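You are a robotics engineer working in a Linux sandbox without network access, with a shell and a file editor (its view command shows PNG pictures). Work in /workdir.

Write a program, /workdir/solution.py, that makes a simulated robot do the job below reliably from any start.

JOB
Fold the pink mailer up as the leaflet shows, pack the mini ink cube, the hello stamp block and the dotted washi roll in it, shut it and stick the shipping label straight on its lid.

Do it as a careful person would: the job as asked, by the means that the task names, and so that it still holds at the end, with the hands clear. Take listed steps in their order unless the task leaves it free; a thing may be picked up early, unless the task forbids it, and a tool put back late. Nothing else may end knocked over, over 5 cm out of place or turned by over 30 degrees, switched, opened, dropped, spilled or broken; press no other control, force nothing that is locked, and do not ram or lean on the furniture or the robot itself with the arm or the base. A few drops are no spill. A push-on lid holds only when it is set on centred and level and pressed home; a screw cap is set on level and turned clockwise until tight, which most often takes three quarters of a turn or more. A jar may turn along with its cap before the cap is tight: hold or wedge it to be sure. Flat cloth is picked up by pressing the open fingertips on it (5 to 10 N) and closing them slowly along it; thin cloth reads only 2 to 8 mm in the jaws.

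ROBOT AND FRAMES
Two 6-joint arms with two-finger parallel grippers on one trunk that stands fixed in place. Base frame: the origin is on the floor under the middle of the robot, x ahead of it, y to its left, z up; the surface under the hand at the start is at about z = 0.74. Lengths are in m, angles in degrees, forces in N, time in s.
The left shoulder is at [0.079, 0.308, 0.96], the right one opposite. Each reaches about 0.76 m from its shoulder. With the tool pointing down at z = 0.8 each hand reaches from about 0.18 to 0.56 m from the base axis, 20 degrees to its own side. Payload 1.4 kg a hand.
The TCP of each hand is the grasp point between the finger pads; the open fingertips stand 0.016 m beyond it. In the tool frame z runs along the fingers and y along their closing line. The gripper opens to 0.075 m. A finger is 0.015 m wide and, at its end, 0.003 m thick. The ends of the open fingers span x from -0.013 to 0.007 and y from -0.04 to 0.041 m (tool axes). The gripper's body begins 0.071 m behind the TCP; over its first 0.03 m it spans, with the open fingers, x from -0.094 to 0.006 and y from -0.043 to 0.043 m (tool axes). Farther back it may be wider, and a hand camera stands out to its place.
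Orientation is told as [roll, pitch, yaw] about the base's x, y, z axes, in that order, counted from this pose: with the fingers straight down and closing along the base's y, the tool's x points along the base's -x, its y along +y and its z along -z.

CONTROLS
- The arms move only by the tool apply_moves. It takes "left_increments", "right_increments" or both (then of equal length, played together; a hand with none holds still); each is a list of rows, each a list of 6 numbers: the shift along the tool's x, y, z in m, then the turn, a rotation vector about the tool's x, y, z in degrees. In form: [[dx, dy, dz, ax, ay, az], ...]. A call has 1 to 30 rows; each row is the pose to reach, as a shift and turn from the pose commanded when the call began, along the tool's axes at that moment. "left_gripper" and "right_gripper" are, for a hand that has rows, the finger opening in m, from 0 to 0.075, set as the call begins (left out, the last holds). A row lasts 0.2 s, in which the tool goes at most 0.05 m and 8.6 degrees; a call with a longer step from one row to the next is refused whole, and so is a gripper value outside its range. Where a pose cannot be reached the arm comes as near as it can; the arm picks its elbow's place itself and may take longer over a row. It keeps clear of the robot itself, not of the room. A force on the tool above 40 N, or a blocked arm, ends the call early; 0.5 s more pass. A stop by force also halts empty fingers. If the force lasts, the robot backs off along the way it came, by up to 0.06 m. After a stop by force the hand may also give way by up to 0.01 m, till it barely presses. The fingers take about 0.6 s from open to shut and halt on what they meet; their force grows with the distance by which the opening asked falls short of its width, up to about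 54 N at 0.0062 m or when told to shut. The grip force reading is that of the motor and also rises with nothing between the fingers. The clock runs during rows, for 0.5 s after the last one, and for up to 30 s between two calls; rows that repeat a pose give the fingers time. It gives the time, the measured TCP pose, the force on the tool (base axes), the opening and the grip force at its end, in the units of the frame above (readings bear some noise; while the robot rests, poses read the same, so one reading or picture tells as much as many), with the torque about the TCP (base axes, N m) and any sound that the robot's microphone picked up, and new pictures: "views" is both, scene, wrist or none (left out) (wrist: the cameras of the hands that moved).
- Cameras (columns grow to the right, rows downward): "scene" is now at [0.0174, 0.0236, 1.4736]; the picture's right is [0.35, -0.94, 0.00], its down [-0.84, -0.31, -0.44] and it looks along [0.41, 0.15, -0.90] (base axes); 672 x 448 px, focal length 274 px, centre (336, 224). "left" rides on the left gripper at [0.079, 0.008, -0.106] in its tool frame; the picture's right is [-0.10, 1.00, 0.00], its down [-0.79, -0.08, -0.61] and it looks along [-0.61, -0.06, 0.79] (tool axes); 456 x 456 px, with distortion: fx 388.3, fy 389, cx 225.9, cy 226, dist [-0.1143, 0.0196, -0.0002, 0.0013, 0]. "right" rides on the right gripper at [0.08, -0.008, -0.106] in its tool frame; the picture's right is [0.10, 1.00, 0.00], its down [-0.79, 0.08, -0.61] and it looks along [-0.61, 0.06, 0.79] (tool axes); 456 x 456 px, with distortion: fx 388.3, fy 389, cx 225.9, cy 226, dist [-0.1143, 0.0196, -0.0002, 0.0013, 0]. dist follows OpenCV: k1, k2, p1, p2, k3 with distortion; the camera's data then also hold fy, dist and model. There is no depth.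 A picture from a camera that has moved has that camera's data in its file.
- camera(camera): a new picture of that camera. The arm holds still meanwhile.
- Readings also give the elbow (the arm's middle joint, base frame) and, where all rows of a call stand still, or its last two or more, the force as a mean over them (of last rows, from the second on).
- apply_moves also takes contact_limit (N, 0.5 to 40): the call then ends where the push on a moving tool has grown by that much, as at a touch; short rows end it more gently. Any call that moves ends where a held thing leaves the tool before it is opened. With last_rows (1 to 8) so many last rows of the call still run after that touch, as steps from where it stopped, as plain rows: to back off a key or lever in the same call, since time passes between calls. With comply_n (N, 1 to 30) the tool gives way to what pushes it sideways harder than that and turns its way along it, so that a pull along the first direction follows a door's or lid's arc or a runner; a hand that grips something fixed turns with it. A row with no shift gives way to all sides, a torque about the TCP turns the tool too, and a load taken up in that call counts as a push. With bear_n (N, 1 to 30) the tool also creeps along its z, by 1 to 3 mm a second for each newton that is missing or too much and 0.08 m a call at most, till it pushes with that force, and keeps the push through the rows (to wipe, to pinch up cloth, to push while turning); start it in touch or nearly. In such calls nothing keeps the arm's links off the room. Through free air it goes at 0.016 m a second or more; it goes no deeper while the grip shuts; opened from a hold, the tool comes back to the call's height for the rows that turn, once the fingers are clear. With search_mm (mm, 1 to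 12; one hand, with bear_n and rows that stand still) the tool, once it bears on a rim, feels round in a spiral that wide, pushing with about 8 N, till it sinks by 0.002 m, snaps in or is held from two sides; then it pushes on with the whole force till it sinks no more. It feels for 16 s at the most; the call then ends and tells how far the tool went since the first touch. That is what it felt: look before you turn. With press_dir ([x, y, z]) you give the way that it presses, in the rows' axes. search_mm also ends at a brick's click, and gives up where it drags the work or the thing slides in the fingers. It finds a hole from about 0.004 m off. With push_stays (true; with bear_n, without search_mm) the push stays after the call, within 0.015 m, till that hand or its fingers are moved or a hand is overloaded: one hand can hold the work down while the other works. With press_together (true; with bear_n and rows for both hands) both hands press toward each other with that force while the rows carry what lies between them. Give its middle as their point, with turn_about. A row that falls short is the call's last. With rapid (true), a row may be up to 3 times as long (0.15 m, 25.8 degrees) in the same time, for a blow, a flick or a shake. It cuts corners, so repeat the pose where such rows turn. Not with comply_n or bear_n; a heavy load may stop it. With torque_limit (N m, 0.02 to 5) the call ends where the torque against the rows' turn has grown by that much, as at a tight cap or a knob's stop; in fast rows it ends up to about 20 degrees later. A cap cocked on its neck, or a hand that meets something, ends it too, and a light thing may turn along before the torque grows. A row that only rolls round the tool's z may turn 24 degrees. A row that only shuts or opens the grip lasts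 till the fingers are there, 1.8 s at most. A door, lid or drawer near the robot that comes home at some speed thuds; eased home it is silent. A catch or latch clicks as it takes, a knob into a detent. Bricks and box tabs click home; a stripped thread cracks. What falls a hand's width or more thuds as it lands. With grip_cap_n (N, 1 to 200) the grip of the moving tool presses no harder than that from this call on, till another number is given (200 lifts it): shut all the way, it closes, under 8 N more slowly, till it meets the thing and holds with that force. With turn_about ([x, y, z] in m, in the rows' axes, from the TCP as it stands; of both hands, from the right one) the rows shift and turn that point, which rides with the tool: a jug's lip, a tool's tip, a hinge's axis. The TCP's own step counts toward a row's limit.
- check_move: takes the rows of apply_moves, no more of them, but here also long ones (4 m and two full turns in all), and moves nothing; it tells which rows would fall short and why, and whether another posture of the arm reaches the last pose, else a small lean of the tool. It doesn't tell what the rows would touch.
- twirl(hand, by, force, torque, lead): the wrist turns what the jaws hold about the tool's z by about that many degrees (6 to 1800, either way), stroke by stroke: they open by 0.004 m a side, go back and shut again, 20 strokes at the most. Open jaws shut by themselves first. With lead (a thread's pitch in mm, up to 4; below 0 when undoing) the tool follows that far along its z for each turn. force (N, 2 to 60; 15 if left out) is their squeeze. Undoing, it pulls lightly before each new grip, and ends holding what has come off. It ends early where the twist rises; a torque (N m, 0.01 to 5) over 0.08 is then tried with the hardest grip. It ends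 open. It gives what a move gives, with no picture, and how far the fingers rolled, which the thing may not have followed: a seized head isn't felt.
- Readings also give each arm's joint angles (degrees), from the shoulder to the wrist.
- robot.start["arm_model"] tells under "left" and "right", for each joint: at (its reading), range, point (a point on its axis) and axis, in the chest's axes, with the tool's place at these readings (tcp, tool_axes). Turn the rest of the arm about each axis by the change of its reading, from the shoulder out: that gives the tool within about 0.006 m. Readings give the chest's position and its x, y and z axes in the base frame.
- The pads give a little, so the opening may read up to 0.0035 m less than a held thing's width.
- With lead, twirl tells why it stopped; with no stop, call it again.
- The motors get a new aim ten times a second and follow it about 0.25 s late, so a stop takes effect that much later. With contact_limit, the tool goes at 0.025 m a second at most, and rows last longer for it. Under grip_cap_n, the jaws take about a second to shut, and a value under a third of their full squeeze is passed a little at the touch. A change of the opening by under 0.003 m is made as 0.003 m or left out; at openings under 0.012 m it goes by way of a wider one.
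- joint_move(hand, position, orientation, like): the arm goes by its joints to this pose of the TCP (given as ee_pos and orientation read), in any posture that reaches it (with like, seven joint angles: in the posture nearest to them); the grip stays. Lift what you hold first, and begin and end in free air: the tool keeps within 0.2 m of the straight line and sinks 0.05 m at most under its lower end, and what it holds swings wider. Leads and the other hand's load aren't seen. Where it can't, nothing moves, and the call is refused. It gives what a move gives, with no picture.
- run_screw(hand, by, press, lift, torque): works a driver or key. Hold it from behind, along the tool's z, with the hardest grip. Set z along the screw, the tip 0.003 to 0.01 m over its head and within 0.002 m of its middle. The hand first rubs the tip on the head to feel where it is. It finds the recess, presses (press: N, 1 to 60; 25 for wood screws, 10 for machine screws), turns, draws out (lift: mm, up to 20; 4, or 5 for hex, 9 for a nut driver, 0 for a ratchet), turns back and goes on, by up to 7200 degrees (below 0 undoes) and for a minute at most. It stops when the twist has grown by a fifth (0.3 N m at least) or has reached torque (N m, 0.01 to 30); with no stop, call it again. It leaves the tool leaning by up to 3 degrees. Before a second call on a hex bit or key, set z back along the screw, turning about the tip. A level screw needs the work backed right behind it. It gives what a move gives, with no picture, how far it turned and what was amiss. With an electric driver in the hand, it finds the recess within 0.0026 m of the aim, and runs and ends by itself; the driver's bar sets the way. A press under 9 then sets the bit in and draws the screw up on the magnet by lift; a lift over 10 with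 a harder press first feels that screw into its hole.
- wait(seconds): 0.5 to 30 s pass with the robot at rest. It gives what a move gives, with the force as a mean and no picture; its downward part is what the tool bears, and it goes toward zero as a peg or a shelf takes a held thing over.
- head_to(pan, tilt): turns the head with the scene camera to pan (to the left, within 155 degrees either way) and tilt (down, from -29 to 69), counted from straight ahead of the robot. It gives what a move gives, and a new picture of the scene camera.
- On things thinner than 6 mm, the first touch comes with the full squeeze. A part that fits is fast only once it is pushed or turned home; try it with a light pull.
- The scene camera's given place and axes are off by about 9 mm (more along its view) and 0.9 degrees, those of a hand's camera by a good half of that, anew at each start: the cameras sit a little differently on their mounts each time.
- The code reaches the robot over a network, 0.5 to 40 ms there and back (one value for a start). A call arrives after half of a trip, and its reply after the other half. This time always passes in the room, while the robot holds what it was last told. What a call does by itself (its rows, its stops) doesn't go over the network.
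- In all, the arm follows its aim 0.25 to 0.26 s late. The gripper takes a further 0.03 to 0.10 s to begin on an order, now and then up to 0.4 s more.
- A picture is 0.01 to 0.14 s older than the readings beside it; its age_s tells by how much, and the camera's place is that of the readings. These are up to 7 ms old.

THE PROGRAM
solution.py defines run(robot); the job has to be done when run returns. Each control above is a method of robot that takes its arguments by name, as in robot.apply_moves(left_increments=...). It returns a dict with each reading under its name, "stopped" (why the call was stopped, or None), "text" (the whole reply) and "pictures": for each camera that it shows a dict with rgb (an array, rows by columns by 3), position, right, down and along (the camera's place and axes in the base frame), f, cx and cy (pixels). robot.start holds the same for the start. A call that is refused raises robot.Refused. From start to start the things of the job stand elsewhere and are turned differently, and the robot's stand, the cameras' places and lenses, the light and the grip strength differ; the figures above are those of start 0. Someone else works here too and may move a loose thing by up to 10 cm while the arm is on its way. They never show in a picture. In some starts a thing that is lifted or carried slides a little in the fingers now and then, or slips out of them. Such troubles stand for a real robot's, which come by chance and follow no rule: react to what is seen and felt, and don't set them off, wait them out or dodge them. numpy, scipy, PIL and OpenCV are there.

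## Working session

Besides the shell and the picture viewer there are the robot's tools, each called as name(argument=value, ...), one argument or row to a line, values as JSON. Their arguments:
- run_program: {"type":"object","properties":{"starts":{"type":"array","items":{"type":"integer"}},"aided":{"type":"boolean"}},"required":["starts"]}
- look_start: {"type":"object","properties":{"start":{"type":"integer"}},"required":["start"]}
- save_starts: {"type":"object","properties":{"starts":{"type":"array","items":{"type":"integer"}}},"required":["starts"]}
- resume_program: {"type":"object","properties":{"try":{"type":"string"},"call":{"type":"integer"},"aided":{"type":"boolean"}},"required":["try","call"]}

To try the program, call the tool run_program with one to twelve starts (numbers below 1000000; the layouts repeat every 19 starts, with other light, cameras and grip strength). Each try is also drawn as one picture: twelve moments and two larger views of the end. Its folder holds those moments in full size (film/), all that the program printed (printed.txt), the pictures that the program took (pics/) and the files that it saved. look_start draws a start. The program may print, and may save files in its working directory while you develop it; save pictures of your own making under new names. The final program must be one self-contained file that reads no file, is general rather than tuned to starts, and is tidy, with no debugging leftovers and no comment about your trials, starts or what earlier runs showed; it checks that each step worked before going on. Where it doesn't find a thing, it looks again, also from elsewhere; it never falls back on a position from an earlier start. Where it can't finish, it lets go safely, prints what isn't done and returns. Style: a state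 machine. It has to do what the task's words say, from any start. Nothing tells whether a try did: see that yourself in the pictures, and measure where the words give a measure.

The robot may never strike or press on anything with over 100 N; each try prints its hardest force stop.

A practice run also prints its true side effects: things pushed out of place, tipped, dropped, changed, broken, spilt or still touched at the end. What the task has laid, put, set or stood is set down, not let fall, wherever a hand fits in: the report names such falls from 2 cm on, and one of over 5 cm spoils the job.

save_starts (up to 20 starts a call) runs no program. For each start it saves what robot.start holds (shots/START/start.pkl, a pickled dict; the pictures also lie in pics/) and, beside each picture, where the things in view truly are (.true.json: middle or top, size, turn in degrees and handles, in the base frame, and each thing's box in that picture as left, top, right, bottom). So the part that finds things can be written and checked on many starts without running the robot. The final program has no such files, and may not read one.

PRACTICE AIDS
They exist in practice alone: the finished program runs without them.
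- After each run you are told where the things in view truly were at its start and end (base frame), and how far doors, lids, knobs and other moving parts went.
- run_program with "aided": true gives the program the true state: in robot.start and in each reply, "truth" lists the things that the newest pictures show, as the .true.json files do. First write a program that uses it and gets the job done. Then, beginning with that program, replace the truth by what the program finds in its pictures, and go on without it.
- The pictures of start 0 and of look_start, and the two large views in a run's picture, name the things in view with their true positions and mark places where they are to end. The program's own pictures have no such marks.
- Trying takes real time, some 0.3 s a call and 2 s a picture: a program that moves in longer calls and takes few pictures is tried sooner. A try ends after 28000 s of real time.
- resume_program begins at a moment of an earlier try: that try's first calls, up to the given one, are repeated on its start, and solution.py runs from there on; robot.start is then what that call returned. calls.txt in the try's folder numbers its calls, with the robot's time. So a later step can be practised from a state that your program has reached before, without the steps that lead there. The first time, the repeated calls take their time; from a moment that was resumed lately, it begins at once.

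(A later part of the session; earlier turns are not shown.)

View /workdir/tmp/m.png

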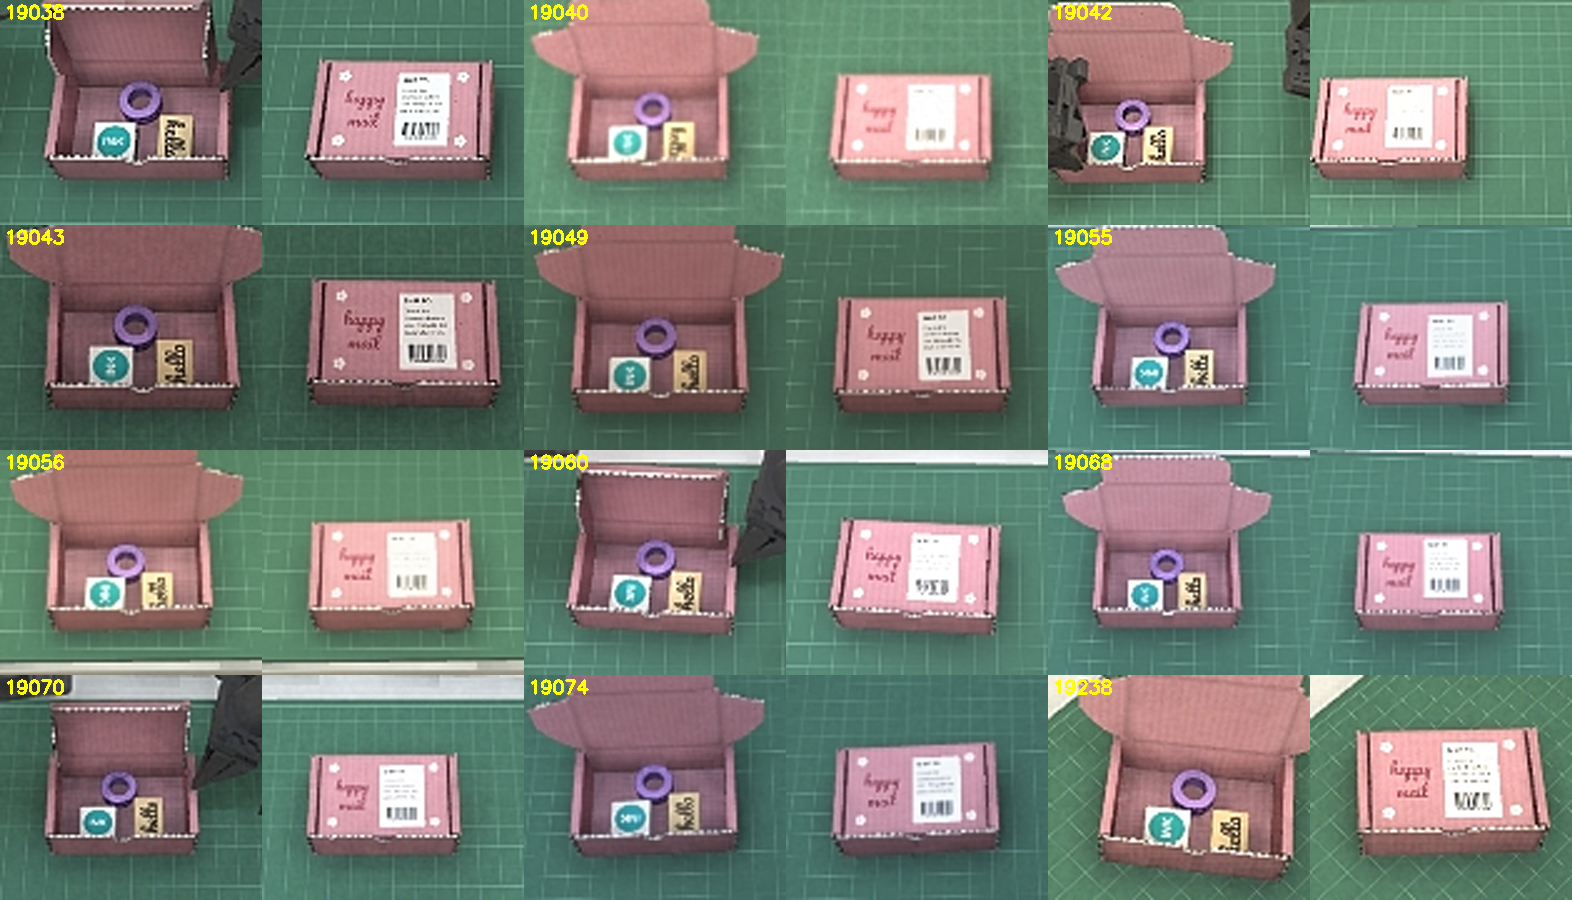

